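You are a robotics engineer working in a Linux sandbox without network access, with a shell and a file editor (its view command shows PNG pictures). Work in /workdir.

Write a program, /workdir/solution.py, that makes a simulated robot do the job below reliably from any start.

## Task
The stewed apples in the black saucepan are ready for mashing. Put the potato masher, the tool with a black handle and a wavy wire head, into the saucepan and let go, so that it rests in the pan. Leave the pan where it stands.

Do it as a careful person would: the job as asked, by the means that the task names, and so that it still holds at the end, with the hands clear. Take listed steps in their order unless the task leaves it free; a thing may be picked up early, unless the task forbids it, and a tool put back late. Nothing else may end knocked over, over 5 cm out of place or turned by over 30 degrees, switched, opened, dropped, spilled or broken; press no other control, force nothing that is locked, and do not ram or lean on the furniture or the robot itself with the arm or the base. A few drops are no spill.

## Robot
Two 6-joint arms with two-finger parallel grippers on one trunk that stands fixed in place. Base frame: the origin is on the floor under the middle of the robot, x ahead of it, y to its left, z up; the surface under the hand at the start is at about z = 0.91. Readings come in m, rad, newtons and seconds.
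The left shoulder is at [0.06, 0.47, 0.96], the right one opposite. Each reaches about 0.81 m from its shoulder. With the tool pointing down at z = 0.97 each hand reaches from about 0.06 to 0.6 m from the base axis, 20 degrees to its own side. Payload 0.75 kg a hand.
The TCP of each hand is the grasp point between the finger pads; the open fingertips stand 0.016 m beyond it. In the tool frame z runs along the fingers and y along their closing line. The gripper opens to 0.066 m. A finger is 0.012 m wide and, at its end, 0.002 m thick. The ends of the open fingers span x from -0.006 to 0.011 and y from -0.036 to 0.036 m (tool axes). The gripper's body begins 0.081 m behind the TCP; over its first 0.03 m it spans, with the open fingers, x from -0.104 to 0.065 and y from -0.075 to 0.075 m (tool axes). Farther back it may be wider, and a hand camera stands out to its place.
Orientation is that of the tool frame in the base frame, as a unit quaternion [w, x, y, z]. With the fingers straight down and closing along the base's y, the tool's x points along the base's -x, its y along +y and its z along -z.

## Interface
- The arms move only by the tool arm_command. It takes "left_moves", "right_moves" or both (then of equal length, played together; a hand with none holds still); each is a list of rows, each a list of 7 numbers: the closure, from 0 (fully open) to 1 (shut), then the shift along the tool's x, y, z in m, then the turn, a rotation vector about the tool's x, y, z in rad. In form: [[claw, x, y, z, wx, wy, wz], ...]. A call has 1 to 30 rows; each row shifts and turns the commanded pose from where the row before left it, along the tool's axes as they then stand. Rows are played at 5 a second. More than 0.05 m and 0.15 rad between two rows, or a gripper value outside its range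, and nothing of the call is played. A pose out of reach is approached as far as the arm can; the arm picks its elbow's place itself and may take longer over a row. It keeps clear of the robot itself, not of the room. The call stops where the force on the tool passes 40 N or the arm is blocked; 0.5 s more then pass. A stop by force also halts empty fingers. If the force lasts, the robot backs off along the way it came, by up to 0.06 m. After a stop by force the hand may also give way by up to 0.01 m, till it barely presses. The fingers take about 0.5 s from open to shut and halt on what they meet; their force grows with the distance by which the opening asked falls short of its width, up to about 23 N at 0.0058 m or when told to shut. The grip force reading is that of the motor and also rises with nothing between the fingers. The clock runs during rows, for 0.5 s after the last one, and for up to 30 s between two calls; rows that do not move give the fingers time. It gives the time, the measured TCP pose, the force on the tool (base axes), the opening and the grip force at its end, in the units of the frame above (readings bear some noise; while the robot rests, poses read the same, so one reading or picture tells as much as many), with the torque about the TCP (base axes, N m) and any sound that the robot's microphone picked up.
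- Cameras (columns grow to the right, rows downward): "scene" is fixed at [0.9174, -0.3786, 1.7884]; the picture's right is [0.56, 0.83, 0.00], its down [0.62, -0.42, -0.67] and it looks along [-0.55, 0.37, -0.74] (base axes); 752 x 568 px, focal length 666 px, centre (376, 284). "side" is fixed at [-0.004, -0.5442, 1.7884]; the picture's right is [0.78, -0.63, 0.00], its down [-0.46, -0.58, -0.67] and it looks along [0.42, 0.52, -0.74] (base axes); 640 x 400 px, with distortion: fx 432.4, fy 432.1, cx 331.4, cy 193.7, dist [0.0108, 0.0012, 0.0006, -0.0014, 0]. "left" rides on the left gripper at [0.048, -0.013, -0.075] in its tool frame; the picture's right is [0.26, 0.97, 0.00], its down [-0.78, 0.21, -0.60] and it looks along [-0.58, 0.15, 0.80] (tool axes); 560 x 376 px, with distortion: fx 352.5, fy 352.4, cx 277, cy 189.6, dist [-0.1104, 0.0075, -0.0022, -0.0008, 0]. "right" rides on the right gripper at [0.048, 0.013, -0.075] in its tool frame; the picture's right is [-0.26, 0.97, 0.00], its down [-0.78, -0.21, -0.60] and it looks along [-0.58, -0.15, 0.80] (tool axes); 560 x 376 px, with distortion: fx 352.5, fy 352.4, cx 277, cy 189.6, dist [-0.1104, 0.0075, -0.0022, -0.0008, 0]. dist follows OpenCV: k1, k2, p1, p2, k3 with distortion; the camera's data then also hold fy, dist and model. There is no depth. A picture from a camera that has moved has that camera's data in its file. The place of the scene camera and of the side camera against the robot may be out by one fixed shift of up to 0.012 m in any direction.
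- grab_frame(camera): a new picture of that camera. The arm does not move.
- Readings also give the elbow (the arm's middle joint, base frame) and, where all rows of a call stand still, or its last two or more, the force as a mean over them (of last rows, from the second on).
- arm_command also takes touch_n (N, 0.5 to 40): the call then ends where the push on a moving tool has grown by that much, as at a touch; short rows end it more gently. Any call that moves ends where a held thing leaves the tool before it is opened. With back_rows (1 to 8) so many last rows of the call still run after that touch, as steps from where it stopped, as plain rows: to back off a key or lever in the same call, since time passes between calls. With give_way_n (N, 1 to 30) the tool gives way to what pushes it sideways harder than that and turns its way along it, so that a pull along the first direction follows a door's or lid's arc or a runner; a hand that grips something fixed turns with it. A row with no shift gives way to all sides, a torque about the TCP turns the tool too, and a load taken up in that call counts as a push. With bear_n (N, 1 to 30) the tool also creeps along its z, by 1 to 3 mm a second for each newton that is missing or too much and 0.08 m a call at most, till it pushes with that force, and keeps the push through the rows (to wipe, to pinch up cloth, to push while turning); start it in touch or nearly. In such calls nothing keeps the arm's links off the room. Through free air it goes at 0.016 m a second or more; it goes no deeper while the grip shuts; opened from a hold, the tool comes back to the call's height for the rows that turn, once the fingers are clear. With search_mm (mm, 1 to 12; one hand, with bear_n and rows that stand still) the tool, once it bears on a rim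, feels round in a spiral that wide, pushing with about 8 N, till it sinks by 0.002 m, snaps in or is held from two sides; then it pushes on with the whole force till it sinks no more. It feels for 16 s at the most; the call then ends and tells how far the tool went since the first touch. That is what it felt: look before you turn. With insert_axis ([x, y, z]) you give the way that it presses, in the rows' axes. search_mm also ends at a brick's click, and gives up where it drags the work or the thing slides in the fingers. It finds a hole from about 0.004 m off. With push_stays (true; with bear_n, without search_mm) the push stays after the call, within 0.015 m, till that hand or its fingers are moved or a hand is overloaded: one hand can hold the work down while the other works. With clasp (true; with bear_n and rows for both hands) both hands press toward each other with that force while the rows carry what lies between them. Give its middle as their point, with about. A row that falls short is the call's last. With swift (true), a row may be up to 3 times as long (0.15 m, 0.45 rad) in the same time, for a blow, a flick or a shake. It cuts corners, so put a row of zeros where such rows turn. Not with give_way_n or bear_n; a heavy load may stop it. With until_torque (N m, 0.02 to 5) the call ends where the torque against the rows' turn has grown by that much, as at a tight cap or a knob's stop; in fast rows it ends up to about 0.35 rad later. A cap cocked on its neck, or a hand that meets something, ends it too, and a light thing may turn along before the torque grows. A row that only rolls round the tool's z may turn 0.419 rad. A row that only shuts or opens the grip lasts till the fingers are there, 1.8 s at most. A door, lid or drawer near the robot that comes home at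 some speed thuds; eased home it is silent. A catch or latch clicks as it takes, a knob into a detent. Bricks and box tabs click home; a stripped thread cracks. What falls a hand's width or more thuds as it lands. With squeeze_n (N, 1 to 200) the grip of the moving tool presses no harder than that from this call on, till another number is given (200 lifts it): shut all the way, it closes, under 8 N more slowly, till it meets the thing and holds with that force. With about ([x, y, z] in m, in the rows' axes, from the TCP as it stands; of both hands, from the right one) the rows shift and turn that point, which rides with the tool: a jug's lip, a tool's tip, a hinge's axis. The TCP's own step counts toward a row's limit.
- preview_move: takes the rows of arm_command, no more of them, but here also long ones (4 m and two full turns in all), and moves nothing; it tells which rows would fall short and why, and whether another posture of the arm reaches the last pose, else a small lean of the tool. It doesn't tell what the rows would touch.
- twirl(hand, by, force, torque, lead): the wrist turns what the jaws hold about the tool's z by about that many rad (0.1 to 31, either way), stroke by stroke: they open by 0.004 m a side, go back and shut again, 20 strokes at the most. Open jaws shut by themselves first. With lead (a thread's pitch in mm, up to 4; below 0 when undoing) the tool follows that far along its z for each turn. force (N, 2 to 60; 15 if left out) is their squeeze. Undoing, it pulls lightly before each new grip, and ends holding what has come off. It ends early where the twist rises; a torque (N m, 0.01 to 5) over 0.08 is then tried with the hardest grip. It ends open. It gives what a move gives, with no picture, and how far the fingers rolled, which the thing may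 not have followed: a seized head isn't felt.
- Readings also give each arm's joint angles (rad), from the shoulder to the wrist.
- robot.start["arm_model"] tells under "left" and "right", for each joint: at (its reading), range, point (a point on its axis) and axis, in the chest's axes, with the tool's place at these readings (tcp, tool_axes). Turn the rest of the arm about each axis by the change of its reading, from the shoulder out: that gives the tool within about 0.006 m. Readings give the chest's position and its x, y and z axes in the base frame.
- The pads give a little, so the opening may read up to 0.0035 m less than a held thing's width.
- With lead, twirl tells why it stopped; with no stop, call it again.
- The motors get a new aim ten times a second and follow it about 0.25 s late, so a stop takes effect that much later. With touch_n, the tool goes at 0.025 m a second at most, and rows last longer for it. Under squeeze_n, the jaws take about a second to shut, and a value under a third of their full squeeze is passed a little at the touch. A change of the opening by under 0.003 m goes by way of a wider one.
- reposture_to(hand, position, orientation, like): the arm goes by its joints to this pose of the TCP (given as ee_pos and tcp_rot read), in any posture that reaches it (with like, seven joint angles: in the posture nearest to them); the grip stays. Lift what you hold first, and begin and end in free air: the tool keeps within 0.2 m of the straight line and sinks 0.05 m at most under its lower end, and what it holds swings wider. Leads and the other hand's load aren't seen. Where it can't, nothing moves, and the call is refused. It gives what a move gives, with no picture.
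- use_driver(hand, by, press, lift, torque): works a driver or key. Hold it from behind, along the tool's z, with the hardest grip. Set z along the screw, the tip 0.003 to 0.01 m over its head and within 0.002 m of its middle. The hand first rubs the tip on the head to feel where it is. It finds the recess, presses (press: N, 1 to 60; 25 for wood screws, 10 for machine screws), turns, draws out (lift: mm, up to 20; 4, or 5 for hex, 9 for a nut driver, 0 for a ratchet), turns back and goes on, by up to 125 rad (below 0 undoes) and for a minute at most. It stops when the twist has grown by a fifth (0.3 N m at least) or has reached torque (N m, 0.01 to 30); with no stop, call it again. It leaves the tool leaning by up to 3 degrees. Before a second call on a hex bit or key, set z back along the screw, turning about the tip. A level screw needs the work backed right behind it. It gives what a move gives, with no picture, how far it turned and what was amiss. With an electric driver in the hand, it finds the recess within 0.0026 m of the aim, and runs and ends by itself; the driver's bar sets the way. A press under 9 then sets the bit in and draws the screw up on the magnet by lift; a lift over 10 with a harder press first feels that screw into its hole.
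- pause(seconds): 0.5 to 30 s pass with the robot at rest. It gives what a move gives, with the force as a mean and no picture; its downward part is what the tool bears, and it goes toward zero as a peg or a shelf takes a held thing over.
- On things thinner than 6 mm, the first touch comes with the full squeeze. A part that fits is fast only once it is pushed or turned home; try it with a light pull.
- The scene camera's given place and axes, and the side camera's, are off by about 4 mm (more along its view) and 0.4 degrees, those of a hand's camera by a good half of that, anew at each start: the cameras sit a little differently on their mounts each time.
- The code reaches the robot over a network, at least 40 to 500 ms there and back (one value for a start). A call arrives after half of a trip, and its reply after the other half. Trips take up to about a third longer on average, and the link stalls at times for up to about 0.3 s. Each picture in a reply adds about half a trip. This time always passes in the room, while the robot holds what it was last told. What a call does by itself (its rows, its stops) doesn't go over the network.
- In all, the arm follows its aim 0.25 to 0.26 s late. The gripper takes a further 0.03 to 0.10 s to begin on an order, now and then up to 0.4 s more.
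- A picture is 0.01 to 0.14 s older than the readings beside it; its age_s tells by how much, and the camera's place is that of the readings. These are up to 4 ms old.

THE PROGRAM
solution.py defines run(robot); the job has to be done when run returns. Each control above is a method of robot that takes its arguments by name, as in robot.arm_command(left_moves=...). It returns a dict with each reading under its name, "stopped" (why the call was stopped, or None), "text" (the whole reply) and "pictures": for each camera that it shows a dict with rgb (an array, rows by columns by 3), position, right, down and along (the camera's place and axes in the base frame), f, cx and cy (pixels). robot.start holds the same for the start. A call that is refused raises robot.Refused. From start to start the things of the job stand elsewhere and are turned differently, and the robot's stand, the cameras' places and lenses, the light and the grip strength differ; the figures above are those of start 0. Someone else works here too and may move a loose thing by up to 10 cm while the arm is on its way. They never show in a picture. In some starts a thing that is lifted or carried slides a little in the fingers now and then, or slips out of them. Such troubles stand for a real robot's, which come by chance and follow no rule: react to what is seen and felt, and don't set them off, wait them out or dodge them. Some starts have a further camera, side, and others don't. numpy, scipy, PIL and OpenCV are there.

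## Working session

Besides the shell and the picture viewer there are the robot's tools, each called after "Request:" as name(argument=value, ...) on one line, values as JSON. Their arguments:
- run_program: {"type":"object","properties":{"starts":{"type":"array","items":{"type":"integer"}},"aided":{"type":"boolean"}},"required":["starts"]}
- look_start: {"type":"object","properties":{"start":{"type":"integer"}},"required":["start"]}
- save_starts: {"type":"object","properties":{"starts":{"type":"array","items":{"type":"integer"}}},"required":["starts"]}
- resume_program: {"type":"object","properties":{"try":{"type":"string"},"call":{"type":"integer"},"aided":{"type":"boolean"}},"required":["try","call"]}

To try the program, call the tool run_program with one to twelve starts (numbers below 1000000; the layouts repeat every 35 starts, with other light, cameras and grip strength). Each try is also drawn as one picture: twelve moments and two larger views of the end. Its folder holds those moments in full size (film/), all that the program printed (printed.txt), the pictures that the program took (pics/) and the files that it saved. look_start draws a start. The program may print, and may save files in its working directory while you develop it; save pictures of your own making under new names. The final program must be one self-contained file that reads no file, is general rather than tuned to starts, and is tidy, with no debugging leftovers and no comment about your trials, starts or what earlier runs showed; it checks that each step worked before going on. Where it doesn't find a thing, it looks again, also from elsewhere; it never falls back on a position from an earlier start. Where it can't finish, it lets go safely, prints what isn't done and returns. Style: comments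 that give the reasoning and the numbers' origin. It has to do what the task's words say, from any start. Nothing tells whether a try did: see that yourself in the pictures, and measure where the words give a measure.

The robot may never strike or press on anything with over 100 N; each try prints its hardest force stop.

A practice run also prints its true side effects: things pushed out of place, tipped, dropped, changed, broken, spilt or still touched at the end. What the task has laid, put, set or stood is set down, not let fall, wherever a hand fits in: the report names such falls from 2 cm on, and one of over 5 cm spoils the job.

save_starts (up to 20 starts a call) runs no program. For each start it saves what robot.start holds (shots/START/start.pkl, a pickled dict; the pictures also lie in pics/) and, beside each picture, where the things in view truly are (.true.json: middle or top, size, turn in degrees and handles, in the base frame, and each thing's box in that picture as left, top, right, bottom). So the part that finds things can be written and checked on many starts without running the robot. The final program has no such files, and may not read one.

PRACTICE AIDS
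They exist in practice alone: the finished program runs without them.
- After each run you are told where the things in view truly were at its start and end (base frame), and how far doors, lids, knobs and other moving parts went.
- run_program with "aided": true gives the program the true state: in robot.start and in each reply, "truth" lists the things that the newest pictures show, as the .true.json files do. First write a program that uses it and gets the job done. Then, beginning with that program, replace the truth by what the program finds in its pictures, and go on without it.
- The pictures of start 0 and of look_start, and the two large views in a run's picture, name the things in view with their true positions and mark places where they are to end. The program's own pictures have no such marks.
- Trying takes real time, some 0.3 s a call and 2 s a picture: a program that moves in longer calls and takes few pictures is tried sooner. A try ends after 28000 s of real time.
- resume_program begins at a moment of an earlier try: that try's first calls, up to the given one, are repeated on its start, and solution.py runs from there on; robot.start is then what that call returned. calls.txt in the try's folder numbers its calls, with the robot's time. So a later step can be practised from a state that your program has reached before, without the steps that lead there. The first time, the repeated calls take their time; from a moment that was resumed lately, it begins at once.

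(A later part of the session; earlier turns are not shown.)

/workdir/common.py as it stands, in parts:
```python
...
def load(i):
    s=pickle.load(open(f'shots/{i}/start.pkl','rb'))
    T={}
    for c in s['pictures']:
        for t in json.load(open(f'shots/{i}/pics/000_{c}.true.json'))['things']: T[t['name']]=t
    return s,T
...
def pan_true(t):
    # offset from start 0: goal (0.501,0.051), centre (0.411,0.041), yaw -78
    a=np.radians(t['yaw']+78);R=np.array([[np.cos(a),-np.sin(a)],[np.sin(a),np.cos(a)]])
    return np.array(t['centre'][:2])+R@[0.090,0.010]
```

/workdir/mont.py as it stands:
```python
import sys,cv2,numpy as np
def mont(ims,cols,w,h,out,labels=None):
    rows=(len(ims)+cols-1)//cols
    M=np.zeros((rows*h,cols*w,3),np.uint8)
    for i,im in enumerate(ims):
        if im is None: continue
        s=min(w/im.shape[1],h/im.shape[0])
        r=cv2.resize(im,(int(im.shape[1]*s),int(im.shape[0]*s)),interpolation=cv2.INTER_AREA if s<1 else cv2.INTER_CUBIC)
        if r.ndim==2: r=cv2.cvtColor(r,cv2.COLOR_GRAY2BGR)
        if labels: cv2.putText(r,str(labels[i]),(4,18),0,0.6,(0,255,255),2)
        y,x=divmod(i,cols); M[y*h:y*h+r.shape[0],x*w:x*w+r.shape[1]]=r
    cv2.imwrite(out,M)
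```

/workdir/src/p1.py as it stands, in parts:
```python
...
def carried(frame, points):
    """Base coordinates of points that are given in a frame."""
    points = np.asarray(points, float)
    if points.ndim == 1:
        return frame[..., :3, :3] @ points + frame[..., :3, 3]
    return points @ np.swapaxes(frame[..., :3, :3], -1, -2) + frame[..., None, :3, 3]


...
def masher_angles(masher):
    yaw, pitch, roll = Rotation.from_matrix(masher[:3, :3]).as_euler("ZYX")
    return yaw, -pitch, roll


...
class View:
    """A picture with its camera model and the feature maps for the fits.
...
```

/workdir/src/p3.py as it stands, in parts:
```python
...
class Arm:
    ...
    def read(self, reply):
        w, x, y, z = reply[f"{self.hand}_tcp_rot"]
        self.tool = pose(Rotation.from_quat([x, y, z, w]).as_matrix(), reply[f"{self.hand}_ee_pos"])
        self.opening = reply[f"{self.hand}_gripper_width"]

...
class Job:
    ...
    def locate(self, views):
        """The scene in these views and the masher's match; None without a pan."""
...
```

```bash
cd /workdir && cat src/p3.py; cat src/dbg.py; cat build.sh
```

```text
# -------------------------------------------------------------------- moving

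class Setback(Exception):
    """A step didn't work; the job is taken up again from a fresh look."""


def between(start, goal, step, angle):
    """Poses on the straight way to goal, at most step and angle apart."""
    shift = goal[:3, 3] - start[:3, 3]
    rotation = Rotation.from_matrix(start[:3, :3].T @ goal[:3, :3]).as_rotvec()
    count = int(max(norm(shift) / step, norm(rotation) / angle)) + 1
    share = np.arange(1, count + 1) / count
    return pose(start[:3, :3] @ turn(rotation, share), start[:3, 3] + share[:, None] * shift)


class Arm:
    """One arm, steered so that its measured pose follows the poses given.

    Friction and weight hold each joint behind its aim, by an angle that
    depends on the way it last turned. These lags are learnt as the arm moves
    and added to the aims.
    """

    def __init__(self, robot, hand):
        self.robot, self.hand = robot, hand
        self.read(robot.start)
        self.home = self.aim = self.tool
        self.closure = 0.0
        self.held = None                # the masher's pose in the tool frame
        self.way = np.zeros(6, int)     # 1 where a joint's angle last grew
        self.lags = np.zeros((2, 6))
        self.lags[0, 1] = -0.03         # the shoulder's, while it lifts

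    def read(self, reply):
        w, x, y, z = reply[f"{self.hand}_tcp_rot"]
        self.tool = pose(Rotation.from_quat([x, y, z, w]).as_matrix(), reply[f"{self.hand}_ee_pos"])
        self.opening = reply[f"{self.hand}_gripper_width"]

    def look(self):
        picture = self.robot.grab_frame(camera=self.hand)["pictures"][self.hand]
        return View(picture, self.tool, self.opening)

    def play(self, aims):
        """Send the aims as rows. Returns why the arm stopped, if it did."""
        rows = []
        for goal in aims:
            for aim in between(self.aim, goal, 0.049, 0.148):      # a row's limits
                step = inv(self.aim) @ aim
                rotation = Rotation.from_matrix(step[:3, :3]).as_rotvec()
                rows.append([float(value) for value in (self.closure, *step[:3, 3], *rotation)])
                self.aim = aim
        for first in range(0, len(rows), 30):
            reply = self.robot.arm_command(**{f"{self.hand}_moves": rows[first:first + 30]})
            self.read(reply)
            if reply["stopped"]:
                self.aim = self.tool    # after a stop, rows go on from where the tool is
                return reply["stopped"]
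        return None

    def follow(self, tools, step):
        """Pass through the tool poses, by about step in each row."""
        path = [self.tool]
        for tool in tools:
            path.extend(between(path[-1], tool, step, 4 * step))
        angles, each = joints(np.array(path), self.hand), np.arange(6)
        aims, last = [], angles[0]
        for wanted in angles[1:]:
            moves = abs(wanted - last) > 0.002
            self.way = np.where(moves, wanted > last, self.way)
            last = np.where(moves, wanted, last)
            aims.append(wanted + self.lags[self.way, each])
        stopped = self.play(tool_pose(np.array(aims), self.hand))
        if not stopped:
            # A larger lag than friction explains comes from a touch.
            lags = aims[-1] - joints(self.tool, self.hand)
            self.lags[self.way, each] = np.clip(lags, -0.07, [0.03, 0.015, 0.03, 0.07, 0.07, 0.07])
        return stopped

    def settle(self, goal, tolerance, step=0.01):
        for _ in range(3):
            stopped = self.follow([goal], step)
            if stopped or norm(self.tool[:3, 3] - goal[:3, 3]) < tolerance:
                break
        return stopped

    def set_opening(self, opening):
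        self.closure = 1 - opening / FULL_OPENING
        # The fingers need up to 0.5 s to begin and 0.5 s for their way.
        return self.play([self.aim] * 5)

    def travel(self, goal, scene):
        """Go by the joints to goal, swinging up as far as the way needs."""
        ends = joints(np.array([self.tool, goal]), self.hand)
        count = int((abs(ends[1] - ends[0]) / [0.04, 0.05, 0.07, 0.09, 0.09, 0.1]).max()) + 3
        path = tool_pose(np.linspace(*ends, count), self.hand)
        heights = np.arange(0, 0.3, 0.015)[:, None]
        tools = raised(path, self.hand, heights)
        centres, radii = arm_balls(tools, self.hand)
        points = both_fingers(self.opening)
        if self.held is not None:
            points = np.vstack([points, carried(self.held, MASHER_POINTS)])
        centres = np.concatenate([centres, carried(tools, points)], -2)
        radii = np.r_[radii, [0.005] * len(points)]
        blocked = ((gap_to_pan(centres, scene.pan) - radii < 0.035)
                   | (scene.headroom(centres) - radii < 0.02))
        if self.held is None:
            # The masher counts as a ball round each of five points on its axis.
            for point, radius in zip(carried(scene.masher, xyz(np.linspace(0, 0.24, 5), 0, 0)),
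                                     (0.06, 0.06, 0.05, 0.045, 0.045)):
                blocked |= norm(centres - point, axis=-1) - radii < radius
        need = ((heights + 0.015) * blocked.any(-1)).max(0)
        need = maximum_filter1d(need, 5)
        lift = np.minimum(np.maximum.accumulate(need), np.maximum.accumulate(need[::-1])[::-1])
        return self.follow([*raised(path, self.hand, lift), goal], 0.035)

    def holds(self):
        return self.held is not None and self.opening > 0.015

    def check(self, stopped):
        if self.held is not None and not self.holds():
            raise Setback("the masher slipped out of the fingers")
        if stopped:
            raise Setback(stopped)

    def let_go(self):
        """Open a little and draw the fingers straight back."""
        self.held = None
        for _ in range(3):      # a stop halts the fingers too
            if not self.set_opening(np.clip(self.opening + 0.012, RELEASE_OPENING, FULL_OPENING)):
                break
        self.follow([self.tool @ pose(position=-0.04 * Z)], 0.01)
        self.closure = 0.0


# ------------------------------------------------------------------- the job

def grasp_pose(masher, grip, opening):
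    """The tool 2 mm deeper than grip, if the fingertips then clear the counter
    by as much."""
    tool = unrolled(masher) @ grip
    counter = carried(masher, BALANCE * X)[2] - (LYING_HEIGHT - COUNTER)
    lowest = carried(tool, both_fingers(opening))[:, 2].min()
    return shifted(tool, max(counter + 0.002 - lowest, -0.002) * Z)


def by_match(found):
    return found[1]


class Job:
    def __init__(self, robot):
        self.robot = robot
        self.arms = {hand: Arm(robot, hand) for hand in SHOULDERS}
        self.cameras = [name for name in ("scene", "side") if name in robot.start["pictures"]]
        self.scene = None
        self.pans_seen = {}     # where each fixed camera last put the pan
        self.refuted = []       # poses at which a close look showed no masher
        self.released = None    # pose and hand's view after letting go in the pan

    # Looking

    def fixed_views(self):
        return {name: View(self.robot.grab_frame(camera=name)["pictures"][name])
                for name in self.cameras}

    def lookout_views(self):
        """Pictures from both hands, swept 0.3 above the counter."""
        views = {}
        for hand, inward in (("right", 1), ("left", -1)):
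            arm = self.arms[hand]
            for waist in (0, 0.55, 1.1):
                lookout = tool_pose(np.array([inward * waist, 0.1, 0.95, 0, 2.05, 0]), hand)
                arm.check(arm.follow([lookout], 0.03))
                views[hand, waist] = arm.look()
            arm.check(arm.follow([arm.home], 0.03))
        return views

    def locate(self, views):
        """The scene in these views and the masher's match; None without a pan."""
        pans = {name: find_pan(view) for name, view in views.items()}
        pans = {name: pan for name, (pan, match) in pans.items() if match > 0.28}
        if not pans:
            return None, 0
        self.pans_seen = {name: pans[name] for name in self.cameras if name in pans}
        heading = turn(Z, pan_heading([(views[name], pan) for name, pan in pans.items()]))
        pan = pose(heading, np.mean(list((self.pans_seen or pans).values()), 0)[:3, 3])
        for name, seen in pans.items():
            views[name].align(seen @ pose(heading), pan)

        views = list(views.values())
        guesses = [masher for view in views for masher in mashers_on_counter(view)]
        guesses += mashers_at_rim([view for view in views if view.pan is not None], pan)
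        if self.released:
            guesses.append(self.released[0])
            views.append(self.released[1])
        fits = [fit_masher(views, guess, balance_frame(guess), [0.005, 0.005, 0.004, 0.2, 0.03, 0.03])
                for guess in guesses]
        masher, match = max(
            ((masher, match - 0.1 * sum(apart(masher, other) < 0.02 for other in self.refuted))
             for masher, match in fits), key=by_match)
        return Scene(masher, pan, bare_counter(views[0], masher)), match

    def survey(self):
        self.scene, match = self.locate(self.fixed_views())
        if match < 0.36:
            self.scene, match = self.locate({**self.fixed_views(), **self.lookout_views()})
        if self.scene is None:
            raise Setback("the saucepan is in none of the pictures")
        if match < 0.28:
            raise Setback("the masher is in none of the pictures")

    def pan_has_moved(self):
        """Whether the fixed cameras see the rim elsewhere now; if so, follow it."""
        shifts = []
        for name, view in self.fixed_views().items():
            if name in self.pans_seen:
                before = self.pans_seen[name]
                now, match = fit_pan(view, before, 0.12)
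                if match > max(0.25, rim_match(view, before) + 0.15):
                    shifts.append((now - before)[:3, 3] * (1, 1, 0))
        if not shifts or norm(np.mean(shifts, 0)) < 0.006:
            return False
        shift = np.mean(shifts, 0)
        self.scene.pan = shifted(self.scene.pan, shift)
        self.pans_seen = {name: shifted(pan, shift) for name, pan in self.pans_seen.items()}
        return True

    def sight_pan(self, arm, view):
        """The pan as this hand finds it, tilt of the hand's own error included."""
        return fit(lambda pan, level: rim_match(view, pan, level), self.scene.pan,
                   pose(position=arm.tool[:3, 3]), [0.012, 0.012, 0.005, 0.04, 0.04, 0])

    def sight_masher(self, arm, spread, least):
        guess, view = self.scene.masher, arm.look()
        # An outstretched hand's camera looks over the masher from close by.
        if view.shows(carried(guess, MASHER_POINTS)).mean() < 0.15:
            return
        masher, match = fit_masher([view], guess, balance_frame(guess), spread)
        # Against the pan the masher stands out less.
        at_pan = gap_to_pan(carried(guess, MASHER_POINTS), self.scene.pan).min() < 0.03
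        if match < least * (0.7 if at_pan else 1):
            self.refuted.append(guess)
            raise Setback("the masher is not where it was seen")
        self.scene.masher = masher

    def sight_held(self, arm):
        """Follow the masher as it slides or pivots between the pads."""
        guess, view = arm.tool @ arm.held, arm.look()
        along = guess[:3, 0]
        normal = unit(np.cross(along, arm.tool[:3, 1]))
        frame = pose(np.c_[along, np.cross(normal, along), normal], arm.tool[:3, 3])
        masher, match = fit_masher([view], guess, frame, [0.006, 0.0015, 0.003, 0.1, 0.08, 0.02])
        if match > masher_match([view], guess) + 0.05:
            arm.held = inv(arm.tool) @ masher

    # Handling

    def choose_release(self, grip, hand, near=None, within=1.0):
        costs = release_costs(grip, hand, self.scene)
        releases = self.scene.pan @ RELEASES
        if near is not None:
            costs += cost(apart(releases, near), 0, within)
        if not np.isfinite(costs.min()):
            raise Setback("held like this, the masher can't be set into the pan")
        return releases[costs.argmin()]

    def measure_pan(self, arm, grip):
        """Look at the pan from just above the release. This is done first, as
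        the masher in the fingers will hide most of the rim."""
        tool = self.choose_release(grip, arm.hand) @ grip @ pose(position=-0.04 * Z)
        arm.check(arm.travel(raised(tool, arm.hand, 0.07), self.scene))
        if self.pan_has_moved():
            raise Setback("the saucepan has been moved")
        pan, match = self.sight_pan(arm, arm.look())
        if match > 0.28:
            self.scene.pan = pan

    def close_on(self, arm, grip, opening):
        """Come down on the masher in steps, each aimed by a new picture."""
        scene = self.scene
        tool = unrolled(scene.masher) @ grip
        middle = (tool[:3, 3] + carried(scene.masher, 0.125 * X)) / 2
        arm.check(arm.travel(look_pose(tool, arm.hand, middle), scene))
        self.sight_masher(arm, [0.014, 0.014, 0.006, 0.2, 0.06, 0.07], 0.4)
        tool = grasp_pose(scene.masher, grip, opening)
        arm.check(arm.follow([raised(tool, arm.hand, 0.07), raised(tool, arm.hand, 0.03)], 0.02))
        self.sight_masher(arm, [0.005, 0.005, 0.004, 0.08, 0.03, 0.03], 0.18)
        arm.closure = 1 - opening / FULL_OPENING
        tool = grasp_pose(scene.masher, grip, opening)
        arm.settle(tool, 0.003, 0.005)
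        if norm(arm.tool[:3, 3] - tool[:3, 3]) > 0.009:
            raise Setback("the fingers didn't get round the masher")
        arm.check(arm.set_opening(0))

    def lift(self, arm):
        """Up by 0.04, and away from the pan's wall if that is near."""
        ways = np.vstack([np.zeros(3), circle(0.025, count=12)])
        tools = shifted(raised(arm.tool, arm.hand, 0.04), ways)
        gaps = gap_to_pan(carried(tools @ arm.held, MASHER_POINTS), self.scene.pan) - MASHER_RADII
        return arm.follow([tools[np.minimum(gaps.min(-1), 0.015).argmax()]], 0.01)

    def take(self, arm, grip):
        self.close_on(arm, grip, GRASP_OPENING)
        # The handle is 0.029 thick; the pads give, and it may sit behind them.
        if not 0.02 < arm.opening < 0.034:
            raise Setback("the fingers missed the handle")
        held = inv(arm.tool) @ self.scene.masher
        arm.held = shifted(held, -carried(held, BALANCE * X)[1] * Y)    # the fingers centre it
        arm.check(self.lift(arm))
        self.sight_held(arm)

    def drag(self, arm, grip, goal):
        self.close_on(arm, grip, FULL_OPENING)
        if arm.opening < 0.0005:
            raise Setback("the fingers missed the masher")
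        goal = shifted(goal, (arm.tool[2, 3] + 0.012 - goal[2, 3]) * Z)
        arm.check(arm.follow([shifted(arm.tool, 0.012 * Z), goal, shifted(goal, -0.008 * Z)], 0.01))
        arm.let_go()

    def park(self, arm, spot):
        arm.check(arm.travel(raised(spot @ inv(arm.held), arm.hand, 0.04), self.scene))
        self.sight_held(arm)
        tool = spot @ inv(arm.held)
        arm.check(arm.follow([raised(tool, arm.hand, 0.02)], 0.01))
        # A stop by force here is the counter, so it is as good as arriving.
        arm.settle(raised(tool, arm.hand, 0.006), 0.003, 0.005)
        arm.let_go()

    def put_in(self, arm):
        release = None
        for _ in range(3):
            release = self.choose_release(inv(arm.held), arm.hand, release)
            entry = entry_pose(release) @ inv(arm.held)
            arm.check(arm.travel(raised(entry, arm.hand, 0.1), self.scene))
            self.sight_held(arm)
            if not self.pan_has_moved():
                break
        release = self.choose_release(inv(arm.held), arm.hand, release, 0.05)
        entry = entry_pose(release) @ inv(arm.held)
        arm.check(arm.follow([raised(entry, arm.hand, 0.07), entry], 0.015))
        if norm(arm.tool[:3, 3] - entry[:3, 3]) > 0.02:
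            raise Setback("something is in the way into the pan")
        self.sight_held(arm)
        release = self.choose_release(inv(arm.held), arm.hand, release, 0.03)
        arm.check(arm.settle(release @ inv(arm.held), 0.004, 0.007))
        if not rests_in(arm.tool @ arm.held, self.scene.pan):
            raise Setback("the masher didn't get far enough into the pan")
        arm.let_go()
        arm.check(arm.follow([raised(arm.tool, arm.hand, 0.07)], 0.015))
        self.released = release, arm.look()

    def recover(self, arm):
        """Get the hand empty and back to where it started."""
        if arm.holds():
            self.lift(arm)
            spots, costs = parking_spots(self.scene)
            costs += reach_cost(spots @ inv(arm.held), arm.hand, self.scene, RELEASE_OPENING)
            with suppress(Setback):
                self.park(arm, spots[costs.argmin()] if np.isfinite(costs).any() else self.scene.masher)
        if arm.closure > 0:
            arm.let_go()
        for _ in range(3):
            if norm(arm.tool[:3, 3] - arm.home[:3, 3]) > 0.05:
                arm.travel(arm.home, self.scene)

    def step(self, detour):
        """Look, then handle the masher once. True when it is seen in the pan."""
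        self.survey()
        if self.released and rests_in(self.scene.masher, self.scene.pan):
            return True
        self.released = None
        plan = make_plan(self.scene, detour)
        if not np.isfinite(plan.cost):
            self.refuted.append(self.scene.masher)
            raise Setback("no hand can grip the masher where it lies")
        arm = self.arms[plan.hand]
        if plan.drag_to is not None:
            self.drag(arm, plan.grip, plan.drag_to)
        elif plan.parking is not None:
            self.take(arm, plan.grip)
            self.park(arm, plan.parking @ inv(unrolled(self.scene.masher)) @ self.scene.masher)
        else:
            self.measure_pan(arm, plan.grip)
            self.take(arm, plan.grip)
            self.put_in(arm)
        return False


def run(robot):
    job = Job(robot)
    for count in range(10):
        try:
            # Detours get dearer each round, so that they come to an end.
            if job.step(detour=1 + 0.2 * count):
                print("Done: the masher rests in the saucepan.")
                return
        except (Setback, robot.Refused) as setback:
            print(f"Trying again: {setback}")
        for arm in job.arms.values():
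            job.recover(arm)
    print("Not done: the masher was not seen resting in the saucepan. The hands are empty.")


# ======================= DEBUG (not in the final file)
import pickle as _pk, traceback as _tb, sys as _sys
_LOG = []
def _where():
    f = _sys._getframe(2); names = []
    while f and f.f_code.co_name != "run":
        if not f.f_code.co_name.startswith("_") and not f.f_code.co_name.startswith("<"): names.append(f.f_code.co_name)
        f = f.f_back
    return "/".join(names[::-1])
class _Spy:
    def __init__(s, r):
        s._r = r; s.start = r.start; s.Refused = r.Refused; s.n = 0
        _LOG.append(dict(kind="start", n=0, where="", reply=r.start))
    def __getattr__(s, name):
        def _call(**kw):
            rep = getattr(s._r, name)(**kw); s.n += 1
            _LOG.append(dict(kind=name, n=s.n, where=_where(), args=kw, reply=rep))
            return rep
        return _call
def _plain(x):
    if isinstance(x, (View, _Spy)) or callable(x): return None
    if isinstance(x, Arm): return dict(hand=x.hand, tool=x.tool, aim=x.aim, held=x.held, lags=x.lags.copy(), way=x.way, opening=x.opening)
    if isinstance(x, (list, tuple)): return [_plain(y) for y in x]
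    if hasattr(x, "__dataclass_fields__"): return {k: (None if k == "bare" else _plain(v)) for k, v in vars(x).items()}
    if isinstance(x, (np.ndarray, np.generic, float, int, str, type(None))): return x
    return None
def _wrap(f, name):
    def _g(*a, **k):
        before = _plain(a); out = f(*a, **k)
        _LOG.append(dict(kind=name, where=_where(), args=before, after=_plain(a[0]) if a else None, out=_plain(out)))
        return out
    return _g
for _n in ("fit", "fit_rim", "make_plan", "survey", "plan_drag", "find_masher_at_rim", "find_lying_masher", "rests_in"):
    if _n in globals(): globals()[_n] = _wrap(globals()[_n], _n)
Arm.follow = _wrap(Arm.follow, "follow")
for _n in ("locate", "choose_release", "pan_has_moved"): setattr(Job, _n, _wrap(getattr(Job, _n), _n))
_run = run
def run(robot):
    try:
        _run(_Spy(robot))
    except Exception:
        print(_tb.format_exc()[-600:])
    _pk.dump(_LOG, open("log.pkl", "wb"))
#!/bin/bash
cd /workdir; cat src/p1.py src/p2.py src/p3.py > solution.py
[ "$1" = -d ] && cat src/dbg.py >> solution.py
[ -n "$2" ] && cat "$2" >> solution.py
python -c "import solution"
```

```bash
cd /workdir; for f in common.py t4.py t5.py t1.py t7.py lg.py; do echo "=== $f"; cat $f; done
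```

```text
=== common.py
import pickle,json,numpy as np,cv2
from mont import mont
def load(i):
    s=pickle.load(open(f'shots/{i}/start.pkl','rb'))
    T={}
    for c in s['pictures']:
        for t in json.load(open(f'shots/{i}/pics/000_{c}.true.json'))['things']: T[t['name']]=t
    return s,T
def proj(c,P):
    d=np.asarray(P)-c['position']
    z=d@c['along'];x=d@c['right']/z;y=d@c['down']/z
    if 'dist' in c:
        k1,k2,p1,p2,k3=c['dist'];r=x*x+y*y;g=1+k1*r+k2*r*r+k3*r**3
        x,y=x*g+2*p1*x*y+p2*(r+2*x*x),y*g+p1*(r+2*y*y)+2*p2*x*y
    return np.stack([c['cx']+c['f']*x,c['cy']+c.get('fy',c['f'])*y],-1)
def pan_true(t):
    # offset from start 0: goal (0.501,0.051), centre (0.411,0.041), yaw -78
    a=np.radians(t['yaw']+78);R=np.array([[np.cos(a),-np.sin(a)],[np.sin(a),np.cos(a)]])
    return np.array(t['centre'][:2])+R@[0.090,0.010]
=== t4.py
import sys,time,os
from common import *
from dataclasses import replace
exec(open('src/p1.py').read()+open('src/p2.py').read())
np.set_printoptions(precision=2,suppress=True,linewidth=200)
R=pickle.load(open('scenes.pkl','rb'))
def gd(g):
    z=g[:3,2];return '(%3.0f %2.0f %2.0f)'%(np.degrees(np.arcsin(-z[0])),np.degrees(np.arctan2(z[1],-z[2])),np.sign(g[0,0]))
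def rd(g,h,sc):
    c=release_costs(g,h,sc);i=c.argmin();return 'rel %.2f ang %s gap %d'%(c[i],np.degrees(masher_angles(sc.pan@RELEASES[i])).round(),i%4)
def job(i):
    sc=Scene(*R[i][:3]);t=time.process_time();p=make_plan(sc,1.0);t=time.process_time()-t
    o='%2d %.1fs %.2f %s %s '%(i,t,p.cost,p.hand[0],gd(p.grip))
    if p.drag_to is not None: return o+'drag %s %s %s'%(p.grip[:3,3],p.drag_to[:3,3],joints(unrolled(sc.masher)@p.grip,p.hand)),None
    q=p;d=1.
    while q.parking is not None:
        o+='park %s %4.0f'%(carried(q.parking,BALANCE*X)[:2],np.degrees(masher_angles(q.parking)[0]))
        sc=replace(sc,masher=q.parking);d+=.3;q=make_plan(sc,d);o+=' -> %.2f %s %s '%(q.cost,q.hand[0],gd(q.grip))
    return o+rd(q.grip,q.hand,sc),p.parking
if __name__=='__main__':
    from multiprocessing import Pool
    print(len(GRIPS),len(RELEASES))
    O=Pool(2).map(job,range(35));ims=[]
    for i,(o,pk) in enumerate(O):
        print(o);r=R[i]
        s,T=load(i);c=s['pictures']['scene'];v=View(c);px=v.project(xyz(MAP_X,MAP_Y,COUNTER))
        im=cv2.remap(c['rgb'][...,::-1].copy(),px,None,1);im[r[2]>0,1]=230
        if pk is not None:
            for q in carried(pk,MASHER_POINTS): cv2.circle(im,(int((q[1]+.9)/CELL),int((q[0]-.1)/CELL)),1,(0,0,255),-1)
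        ims.append(im[:170,50:310][::-1,::-1].copy())
    mont(ims,7,260,170,'v/z.png',list(range(40)))
=== t5.py
# fixed-camera searches on pictures of runs (with truth)
from lg import *
import glob,time
def job(a):
    run,which=a;L=log(run);out=[];V=[];Ps=[]
    E=[e['reply'] if 'kind' in e else e for e in L if ('kind' not in e or e['kind']=='grab_frame')]
    for cam in('scene','side'):
        R=[r for r in E if cam in r['pictures']]
        if not R: continue
        r=R[which];v=View(r['pictures'][cam]);t=[t for t in r['truth'] if t['name']=='potato masher'][0];V.append(v);Ps.append(find_pan(v)[0])
    P=np.mean(Ps,0);f=lambda x:'%.2f e%3d'%(x[1],norm(carried(x[0],[.125,0,.005])-t['centre'])*1e3)
    for v,p,cam in zip(V,Ps,('scene','side')):
        v.align(p,P)
        if 'kind' in L[0] and '-b' in sys.argv:
            v0=View(L[0]['reply']['pictures'][cam]);M0=[e for e in L if e['kind']=='survey'][0]['out']['masher'];v0.align(p,P)
            v.without_masher=v0.behind((carried(M0,MASHER_POINTS)[:,None]+circle(.03,count=8)).reshape(-1,3))
    for v in V:
        M,m=find_lying_masher(v);out.append('%.2f>'%m+f(fit_masher(V,M,balance_frame(M),[.004,.004,.004,.2,.02,.02])))
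    out.append('rim '+f(find_masher_at_rim(V,P)))
    for e in L:
        if e.get('kind')=='follow':A=e['after']
        if e.get('kind')=='grab_frame' and e['where']=='put_in/look':
            v=View(e['reply']['pictures'][A['hand']],A['tool'],A['opening']);p,ps=fit(lambda p,l:rim_match(v,p,l),P,pose(position=A['tool'][:3,3]),[.012,.012,.005,.05,.05,0]);v.align(p,P)
            out.append('hand %.2f '%ps+f(find_masher_at_rim([v],P)))
    return '%-14s'%run+'z%4d '%(t['centre'][2]*1e3)+' | '.join(out)
if __name__=='__main__':
    from multiprocessing import Pool
    for o in Pool(2).map(job,[(d.split('/')[1],int(sys.argv[1])) for a in sys.argv[2:] for d in sorted(glob.glob(f'runs/{a}*/log.pkl'))]):print(o)
=== t1.py
import sys,time
from common import *
exec(open('src/p1.py').read())
np.set_printoptions(precision=3,suppress=True,linewidth=200)
def job(i):
    s,T=load(i);m=T['potato masher'];p=pan_true(T['saucepan']);out=[];sg=[]
    for cam in ('scene','side'):
        if cam not in s['pictures']: continue
        t=time.process_time();v=View(s['pictures'][cam]);P,ps=find_pan(v);v.align(P,P);M,sc=find_lying_masher(v);sg.append((v,P))
        e=carried(M,[.125,0,.0065])-m['centre'];a=np.degrees(masher_angles(M))
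        w=lambda x:(x+180)%360-180
        out.append([*e[:2]*1e3,w(a[0]-m['yaw']-90),a[2],sc,*(P[:2,3]-p)*1e3,ps,w(np.degrees(pan_heading([(v,P)]))-T['saucepan']['yaw']+112),time.process_time()-t])
    return out
if __name__=='__main__':
    from multiprocessing import Pool
    import os
    ids=sorted(int(x) for x in os.listdir('shots'))
    R=Pool(2).map(job,ids)
    for k in (0,1):
        A=np.array([r[k] for r in R if len(r)>k]);I=[i for i,r in zip(ids,R) if len(r)>k]
        bad=(np.hypot(A[:,0],A[:,1])>28)|(abs(A[:,2])>5)|(A[:,4]<.55)|(np.hypot(A[:,5],A[:,6])>28)|(abs(A[:,8])>8)|(A[:,7]<.4)
        print('cam',k,len(A),'\nmed',np.median(A[~bad],0),'\nstd',A[~bad].std(0),'\nmin',A[~bad].min(0))
        for i,a,b in zip(I,A,bad):
            if b:print(i,a.round(2))
=== t7.py
from lg import *
from scipy.optimize import minimize
from scipy.special import logsumexp
import itertools
PP=pickle.load(open('pans.pkl','rb'));F=[];OK=[]
for (i,cam),P in PP.items():
    s,T=load(i);c=s['pictures'][cam];view=View(c);H=np.arange(0,360,1.5);h=T['saucepan']['yaw']-112;pan=pose(turn(Z,radians(H)),P[:3,3])
    B=np.array([np.interp(np.linspace(0,11,34),np.arange(12),x) for x in PAN_HANDLE.T]).T
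    bar=carried(pan,B);across=unit(np.cross(pan[...,None,:3,0],bar-view.origin));o=np.arange(-.018,.0181,.002)[:,None,None,None]
    L=view.sample(view.light,bar+o*across);g=np.tanh((L[2:]-L[:-2])/.15);f={}
    m=g.mean(-1);f['signed']=np.minimum((-m[:6]).max(0),m[-6:].max(0));f['abs']=np.minimum(abs(m[:6]).max(0),abs(m[-6:]).max(0));f['coh']=abs(m).mean(0)
    ac=abs(g).mean(0);al=abs(np.tanh(np.diff(L,axis=-1)/.15)).mean(0);f['orient']=ac.mean(-1)-al.mean(-1);f['ormed']=np.median(ac[:,1:]-al,axis=-1)
    b=view.sample(view.blues[1],carried(pan,[(.116,0,-.011),(.116,-.022,-.011),(.116,.022,-.011),(.14,0,-.008)])).T
    f['bside']=np.tanh(np.minimum(abs(b[0]-b[1]),abs(b[0]-b[2]))/.5);f['bgrip']=np.tanh((b[0]-b[3])/.5);f['ball']=np.tanh(np.maximum((b[0]-b[1:]).min(0),0)/.5)
    f['dark']=-ramp(view.sample(view.greys[1],bar),.5,.8).mean(-1)
    F.append(np.array(list(f.values())).T);OK.append(abs((H-h+180)%360-180)<8)
F=np.array(F);OK=np.array(OK);N=list(f);R=[]
for n in(1,2,3):
  R=[]
  for S in itertools.combinations(range(len(N)),n):
    def loss(w):
        m=F[...,S]@w;return (logsumexp(m,1)-logsumexp(np.where(OK,m,-1e9),1)).mean()+1e-5*w@w
    r=minimize(loss,np.ones(n));m=F[...,S]@r.x;d=np.where(OK,m,-1e9).max(1)-np.where(OK,-1e9,m).max(1)
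    R.append((round(r.fun,3),[N[i] for i in S],r.x.round(1),np.sort(d)[:4].round(1)))
  for r in sorted(R,key=lambda r:r[0])[:3]:print(r)
=== lg.py
# usage: lg.py run[:filter] ... ; -p prints motions ; -i draws hand-camera fits
import sys
from common import *
exec(open('src/p1.py').read()+open('src/p2.py').read()+open('src/p3.py').read())
np.set_printoptions(precision=3,suppress=True,linewidth=200)
def draw(c,M=None,P=None,col=(0,0,255),im=None):
    v=View(c)
    if im is None: im=(255*(c['rgb'][...,::-1]/255.)**.7).astype(np.uint8).copy()
    pts=[np.zeros((0,3))]
    if M is not None:
        ce=carried(M,xyz(HANDLE_X,0,0));a=unit(np.cross(M[:3,0],ce-v.origin))*HANDLE_R[:,None]
        en=np.cross(unit(ce-v.origin),a)
        pts+=[carried(M,WIRE),ce+a,ce-a,ce[:1]-.8*en[:1],ce[-1:]+en[-1:]]
    if P is not None: pts+=[carried(P,circle(RIM_RADIUS))]
    for q in v.project(np.vstack(pts)): cv2.circle(im,tuple(q.round().astype(int)),2 if c['f']<400 else 1,col,-1)
    return im
def log(run): return pickle.load(open(f'runs/{run}/log.pkl','rb'))
def mm(x): return (np.asarray(x)*1e3).round().astype(int)
def dg(x): return np.degrees(x).round().astype(int)
if __name__=='__main__':
  ims=[];labs=[]
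  for a in sys.argv[1:]:
    if a[0]=='-':continue
    run,_,flt=a.partition(':');L=log(run);print('==',run)
    for e in L:
        k=e['kind'];show=any(f in e['where'] for f in flt.split(','))
        if k=='grab_frame': cam=e['args']['camera'];c=e['reply']['pictures'][cam];n=e['n']
        if k=='arm_command': rep=e['reply'];n=e['n']
        if not show: continue
        if k=='follow' and '-p' in sys.argv:
            A=e['after'];g=e['args'][1][-1];h=A['hand']
            print(n,e['where'],h[0],mm(g[:3,3]),'err',mm(A['tool'][:3,3]-g[:3,3]),dg(Rotation.from_matrix(A['tool'][:3,:3]@g[:3,:3].T).as_rotvec()),'lag',mm(A['lags'][A['way'],range(6)]),'F',np.round(rep[h+'_ft_force']),'w',mm(A['opening']),(e['out'] or '')[:70])
        if k in('fit','fit_rim') and cam in('left','right'):
            T,m=e['out'];pan='pan' in e['where'] or k=='fit_rim';g=e['args'][1];p=np.zeros(3) if pan else BALANCE*X
            if '-f' in sys.argv: print('   ',n,e['where'],'match %.2f'%m,mm(carried(T,p)),'d',mm(carried(T,p)-carried(g,p)),dg(masher_angles(T)))
            if '-i' in sys.argv:
                if labs and labs[-1].startswith(f'{run[9:]}:{n} '): draw(c,None if pan else T,T if pan else None,(0,255,0) if pan else (0,0,255),ims[-1]);labs[-1]+=' %.2f'%m
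                else: ims.append(draw(c,None if pan else T,T if pan else None,(0,255,0) if pan else (0,0,255)));labs.append(f'{run[9:]}:{n} %.2f'%m)
  if ims: mont(ims,5,392,263,'v/z.png',labs)
```

View /workdir/start0/pics/000_scene.png

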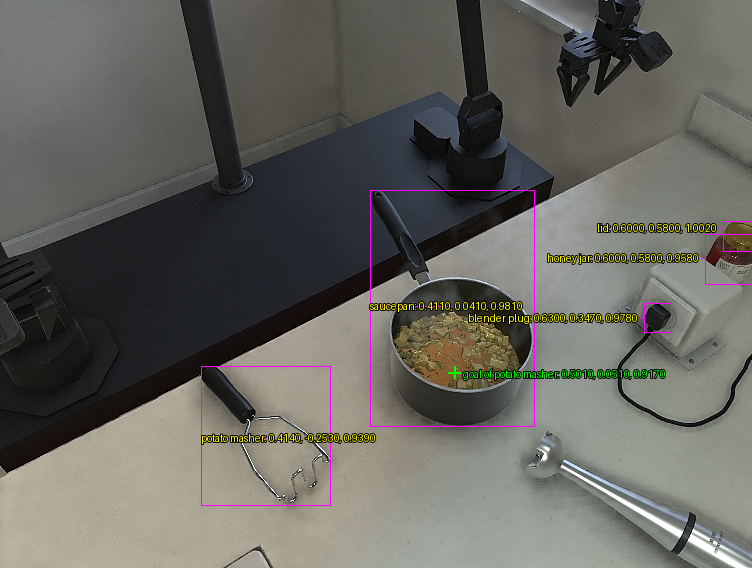

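```bash
cd /workdir && cat > t1.py <<'EOF'
# Job.locate on saved starts: all cameras, and the scene camera alone
import sys,time,os
from common import *
exec(open('src/p1.py').read()+open('src/p2.py').read()+open('src/p3.py').read())
np.set_printoptions(precision=3,suppress=True,linewidth=200)
class Rb: pass
w=lambda x:(x+180)%360-180
def job(i):
    s,T=load(i);m=T['potato masher'];p=pan_true(T['saucepan']);out=[];r=Rb();r.start=s;keep=None
    for cams in (['scene','side'],['scene']):
        if any(c not in s['pictures'] for c in cams): continue
        t=time.process_time();J=Job(r);sc,match=J.locate({c:View(s['pictures'][c]) for c in cams})
        M,P=sc.masher,sc.pan;keep=keep or (M,P,sc.bare)
        e=carried(M,[.125,0,.0065])-m['centre'];a=np.degrees(masher_angles(M))
        out.append([i,len(cams),*e*1e3,w(a[0]-m['yaw']-90),a[1],a[2],match,*(P[:2,3]-p)*1e3,w(np.degrees(masher_angles(P)[0])-T['saucepan']['yaw']+112),time.process_time()-t])
    return out,keep
if __name__=='__main__':
    from multiprocessing import Pool
    ids=[int(a) for a in sys.argv[1:]] or sorted(int(x) for x in os.listdir('shots'))
    R=Pool(2).map(job,ids,1);AA=np.array([o for r in R for o in r[0]])
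    if len(sys.argv)==1: pickle.dump({i:r[1] for i,r in zip(ids,R)},open('scenes2.pkl','wb'))
    for k in (2,1):
        A=AA[AA[:,1]==k]
        if not len(A): continue
        bad=(norm(A[:,2:5],axis=1)>28)|(abs(A[:,5])>5)|(A[:,8]<.45)|(np.hypot(A[:,9],A[:,10])>28)|(abs(A[:,11])>8)
        print('cams',k,len(A),'\nmed',np.median(A[~bad],0).round(2),'\nstd',A[~bad].std(0).round(2),'\nmin',A[~bad].min(0).round(2),'\nmax',A[~bad].max(0).round(2))
        for a in A[bad]:print(a.round(2))
EOF
export OMP_NUM_THREADS=1 OPENBLAS_NUM_THREADS=1; time python t1.py
```

```text
cams 2 40 
med [19.    2.   -2.    0.01  7.33  0.18 -4.22  0.3   0.58 -0.24 -0.38  0.   17.37] 
std [11.42  0.    5.39  4.26  2.96  0.47  0.9   1.26  0.07  5.    4.17  0.85  1.07] 
min [  0.     2.   -15.54  -8.2   -1.45  -0.86  -5.7   -2.65   0.45 -12.85  -9.72  -2.    14.79] 
max [39.    2.    7.53  9.57 11.46  0.92 -2.5   5.87  0.7   9.97  7.14  1.5  18.87]
[35.    2.    2.11  1.03  9.6  -1.19 -5.29  1.88  0.42  3.16 -2.73  1.   17.62]
cams 1 40 
med [20.    1.   -7.19 -0.33 -0.88  0.05 -4.22 -0.11  0.61  0.24 -1.18  0.5   7.78] 
std [11.34  0.    7.64  6.89  1.44  0.66  1.2   1.7   0.09  7.    5.91  1.37  0.43] 
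min [  0.     1.   -22.15 -17.55  -5.18  -1.58  -5.79  -3.6    0.45 -11.88 -10.4   -2.5    6.77] 
max [39.    1.    8.29 13.72  1.08  1.75 -0.91  6.18  0.8  15.98 10.15  4.    8.39]
[  2.     1.   -29.75   0.89  -0.17  -0.13  -3.17   1.76   0.56 -16.29   2.71  -0.5    6.76]
real	8m23.263s
user	16m4.495s
sys	0m30.113s
```

```bash
cd /workdir && cp scenes2.pkl scenes.pkl && export OMP_NUM_THREADS=1 OPENBLAS_NUM_THREADS=1; time python t4.py; python - <<'EOF'
from common import *
ims=[]
for i in (32,5,24):
    s,T=load(i)
    ims+=[s['pictures']['scene']['rgb'][...,::-1].copy(),s['pictures']['side']['rgb'][...,::-1].copy()]
    print(i,{k:(np.round(t['centre'],3).tolist(),t.get('yaw')) for k,t in T.items() if 'centre' in t})
mont(ims,2,640,420,'v/z2.png',[32,32,5,5,24,24])
EOF
```

```text
100 1860
 0 1.7s 1.53 r ( 22 -0  1) rel 1.53 ang [-71.  31.  50.] gap 2
 1 1.2s 1.64 r (-18 -0  1) park [ 0.43 -0.07]  120 -> 0.48 l ( 30 -0  1) rel 0.41 ang [ 96.  29. -20.] gap 1
 2 1.3s 2.38 r ( 30 -0  1) rel 2.37 ang [-77.  31.  60.] gap 3
 3 1.5s 2.89 r (-42  0 -1) park [ 0.48 -0.22]   90 -> 1.46 r ( 22 -0  1) rel 1.45 ang [-66.  31.  50.] gap 2
 4 1.4s 2.67 r (-42  8 -1) park [ 0.35 -0.12]  105 -> 0.40 l ( 30 -0  1) rel 0.21 ang [138.  28.   0.] gap 0
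 5 2.0s 1.95 r ( -1 48  1) drag [-0.   -0.01  0.02] [ 0.39 -0.14  0.96] [ 0.54  0.89  0.87  0.28  0.56 -0.37]
 6 1.4s 1.83 l ( 30 16  1) rel 0.33 ang [102.  28. -30.] gap 1
 7 1.6s 1.83 r (  6 -0  1) park [ 0.4  -0.07]  105 -> 0.65 l ( 30 -0  1) rel 0.63 ang [ 96.  30. -30.] gap 2
 8 1.2s 1.31 r ( 22 -0  1) rel 1.31 ang [-66.  31.  50.] gap 2
 9 1.1s 3.19 r ( -2 -8  1) park [ 0.45 -0.07]  105 -> 1.47 l ( 30 -8  1) rel 0.87 ang [104.  29. -20.] gap 1
10 1.2s 2.27 r (-42  0 -1) park [ 0.48 -0.22]  -75 -> 1.20 r ( 22 -0  1) rel 1.20 ang [-65.  33.  50.] gap 3
11 1.0s 1.11 r (-42  0 -1) park [ 0.4  -0.05]  135 -> 0.02 l ( 30 -0  1) rel 0.01 ang [-171.   28.    0.] gap 0
12 0.6s 1.81 r (-42  0 -1) park [ 0.48 -0.45]   90 -> 0.67 r ( 30 -0  1) rel 0.67 ang [-171.   30.  -30.] gap 2
13 0.3s 0.88 r ( 22 -0  1) rel 0.78 ang [-67.  32.  40.] gap 2
14 1.0s 1.40 r ( 22 -0  1) rel 1.35 ang [-69.  31.  50.] gap 2
15 0.2s 0.84 r ( 22 -0  1) rel 0.78 ang [-70.  32.  40.] gap 2
16 1.1s 2.56 r (-42  0 -1) park [ 0.38 -0.1 ]  150 -> 0.36 l ( 30  8  1) rel 0.02 ang [171.  28. -10.] gap 0
17 1.0s 1.25 r ( 22 -0  1) rel 1.20 ang [-78.  33.  50.] gap 3
18 2.2s 1.33 r (-42  0 -1) park [ 0.38 -0.1 ]  120 -> 0.06 l ( 30 -0  1) rel 0.01 ang [66. 28.  0.] gap 0
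19 1.8s 1.40 r ( 22 -0  1) rel 1.40 ang [178.  31. -50.] gap 3
20 1.2s 2.66 r (-42  0 -1) park [ 0.35 -0.12]  105 -> 0.61 l ( 30 -0  1) rel 0.37 ang [ 98.  29. -20.] gap 1
21 0.5s 1.37 r ( 22 -0  1) rel 1.32 ang [-59.  31.  50.] gap 2
22 1.8s 1.21 r ( 30 -0  1) park [ 0.38 -0.1 ]  120 -> 0.10 l ( 30 -0  1) rel 0.08 ang [105.  28.   0.] gap 0
23 0.9s 1.79 r (-42  0 -1) park [ 0.4 -0.1]  105 -> 0.41 l ( 30 -0  1) rel 0.04 ang [148.  28.   0.] gap 0
24 1.7s 3.59 r (-50  0 -1) park [ 0.48 -0.27]  -90 -> 0.91 r ( 22 -0  1) rel 0.91 ang [-179.   29.  -40.] gap 2
25 1.8s 1.51 r (-42  0 -1) park [ 0.38 -0.1 ]  120 -> 0.36 l ( 30 -0  1) rel 0.32 ang [-170.   30.   20.] gap 1
26 1.3s 1.06 r (-26 -0  1) park [ 0.38 -0.1 ]  120 -> 0.03 l ( 30 -0  1) rel 0.01 ang [90. 28.  0.] gap 0
27 1.2s 1.08 r ( 22 -0  1) rel 1.03 ang [-54.  32.  40.] gap 2
28 2.1s 1.06 r ( -2 -0  1) park [ 0.4  -0.07]  120 -> 0.02 l ( 30 -0  1) rel 0.01 ang [-165.   28.    0.] gap 0
29 1.2s 1.02 r ( 30 -0  1) rel 1.02 ang [-74.  32.  40.] gap 2
30 1.8s 1.69 r ( 22  8  1) rel 1.47 ang [-73.  33.  50.] gap 3
31 1.0s 1.11 r (-26 -0  1) park [ 0.4  -0.07]  120 -> 0.02 l ( 30 -0  1) rel 0.02 ang [117.  28.   0.] gap 0
32 1.0s inf r (-50 -16 -1) rel 2.48 ang [13. 28. 20.] gap 0
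33 1.1s 1.44 r ( 22 -0  1) rel 1.44 ang [-66.  31.  50.] gap 2
34 1.4s 1.31 r ( 22 -0  1) rel 1.31 ang [-74.  31.  50.] gap 2
32 {'potato masher': ([0.931, -0.211, 0.939], -75.0), 'saucepan': ([0.455, -0.066, 0.981], -66.0)}
5 {'potato masher': ([0.722, -0.186, 0.941], -140.0), 'saucepan': ([0.407, 0.115, 0.981], -92.0), 'lid': ([0.6, 0.63, 1.002], 90.0), 'blender plug': ([0.63, 0.397, 0.978], 0.0), 'back right burner knob': ([0.617, -0.465, 0.926], None), 'honey jar': ([0.6, 0.63, 0.958], 90.0), 'front right burner knob': ([0.617, -0.365, 0.926], None)}
24 {'potato masher': ([0.665, -0.158, 0.939], -77.0), 'saucepan': ([0.398, -0.026, 0.981], 2.0), 'blender plug': ([0.63, 0.447, 0.978], 0.0), 'back right burner knob': ([0.617, -0.415, 0.926], None), 'lid': ([0.6, 0.68, 1.002], 90.0), 'honey jar': ([0.6, 0.68, 0.958], 90.0), 'front right burner knob': ([0.617, -0.315, 0.926], None)}
real	0m31.925s
user	0m46.963s
sys	0m8.600s
```

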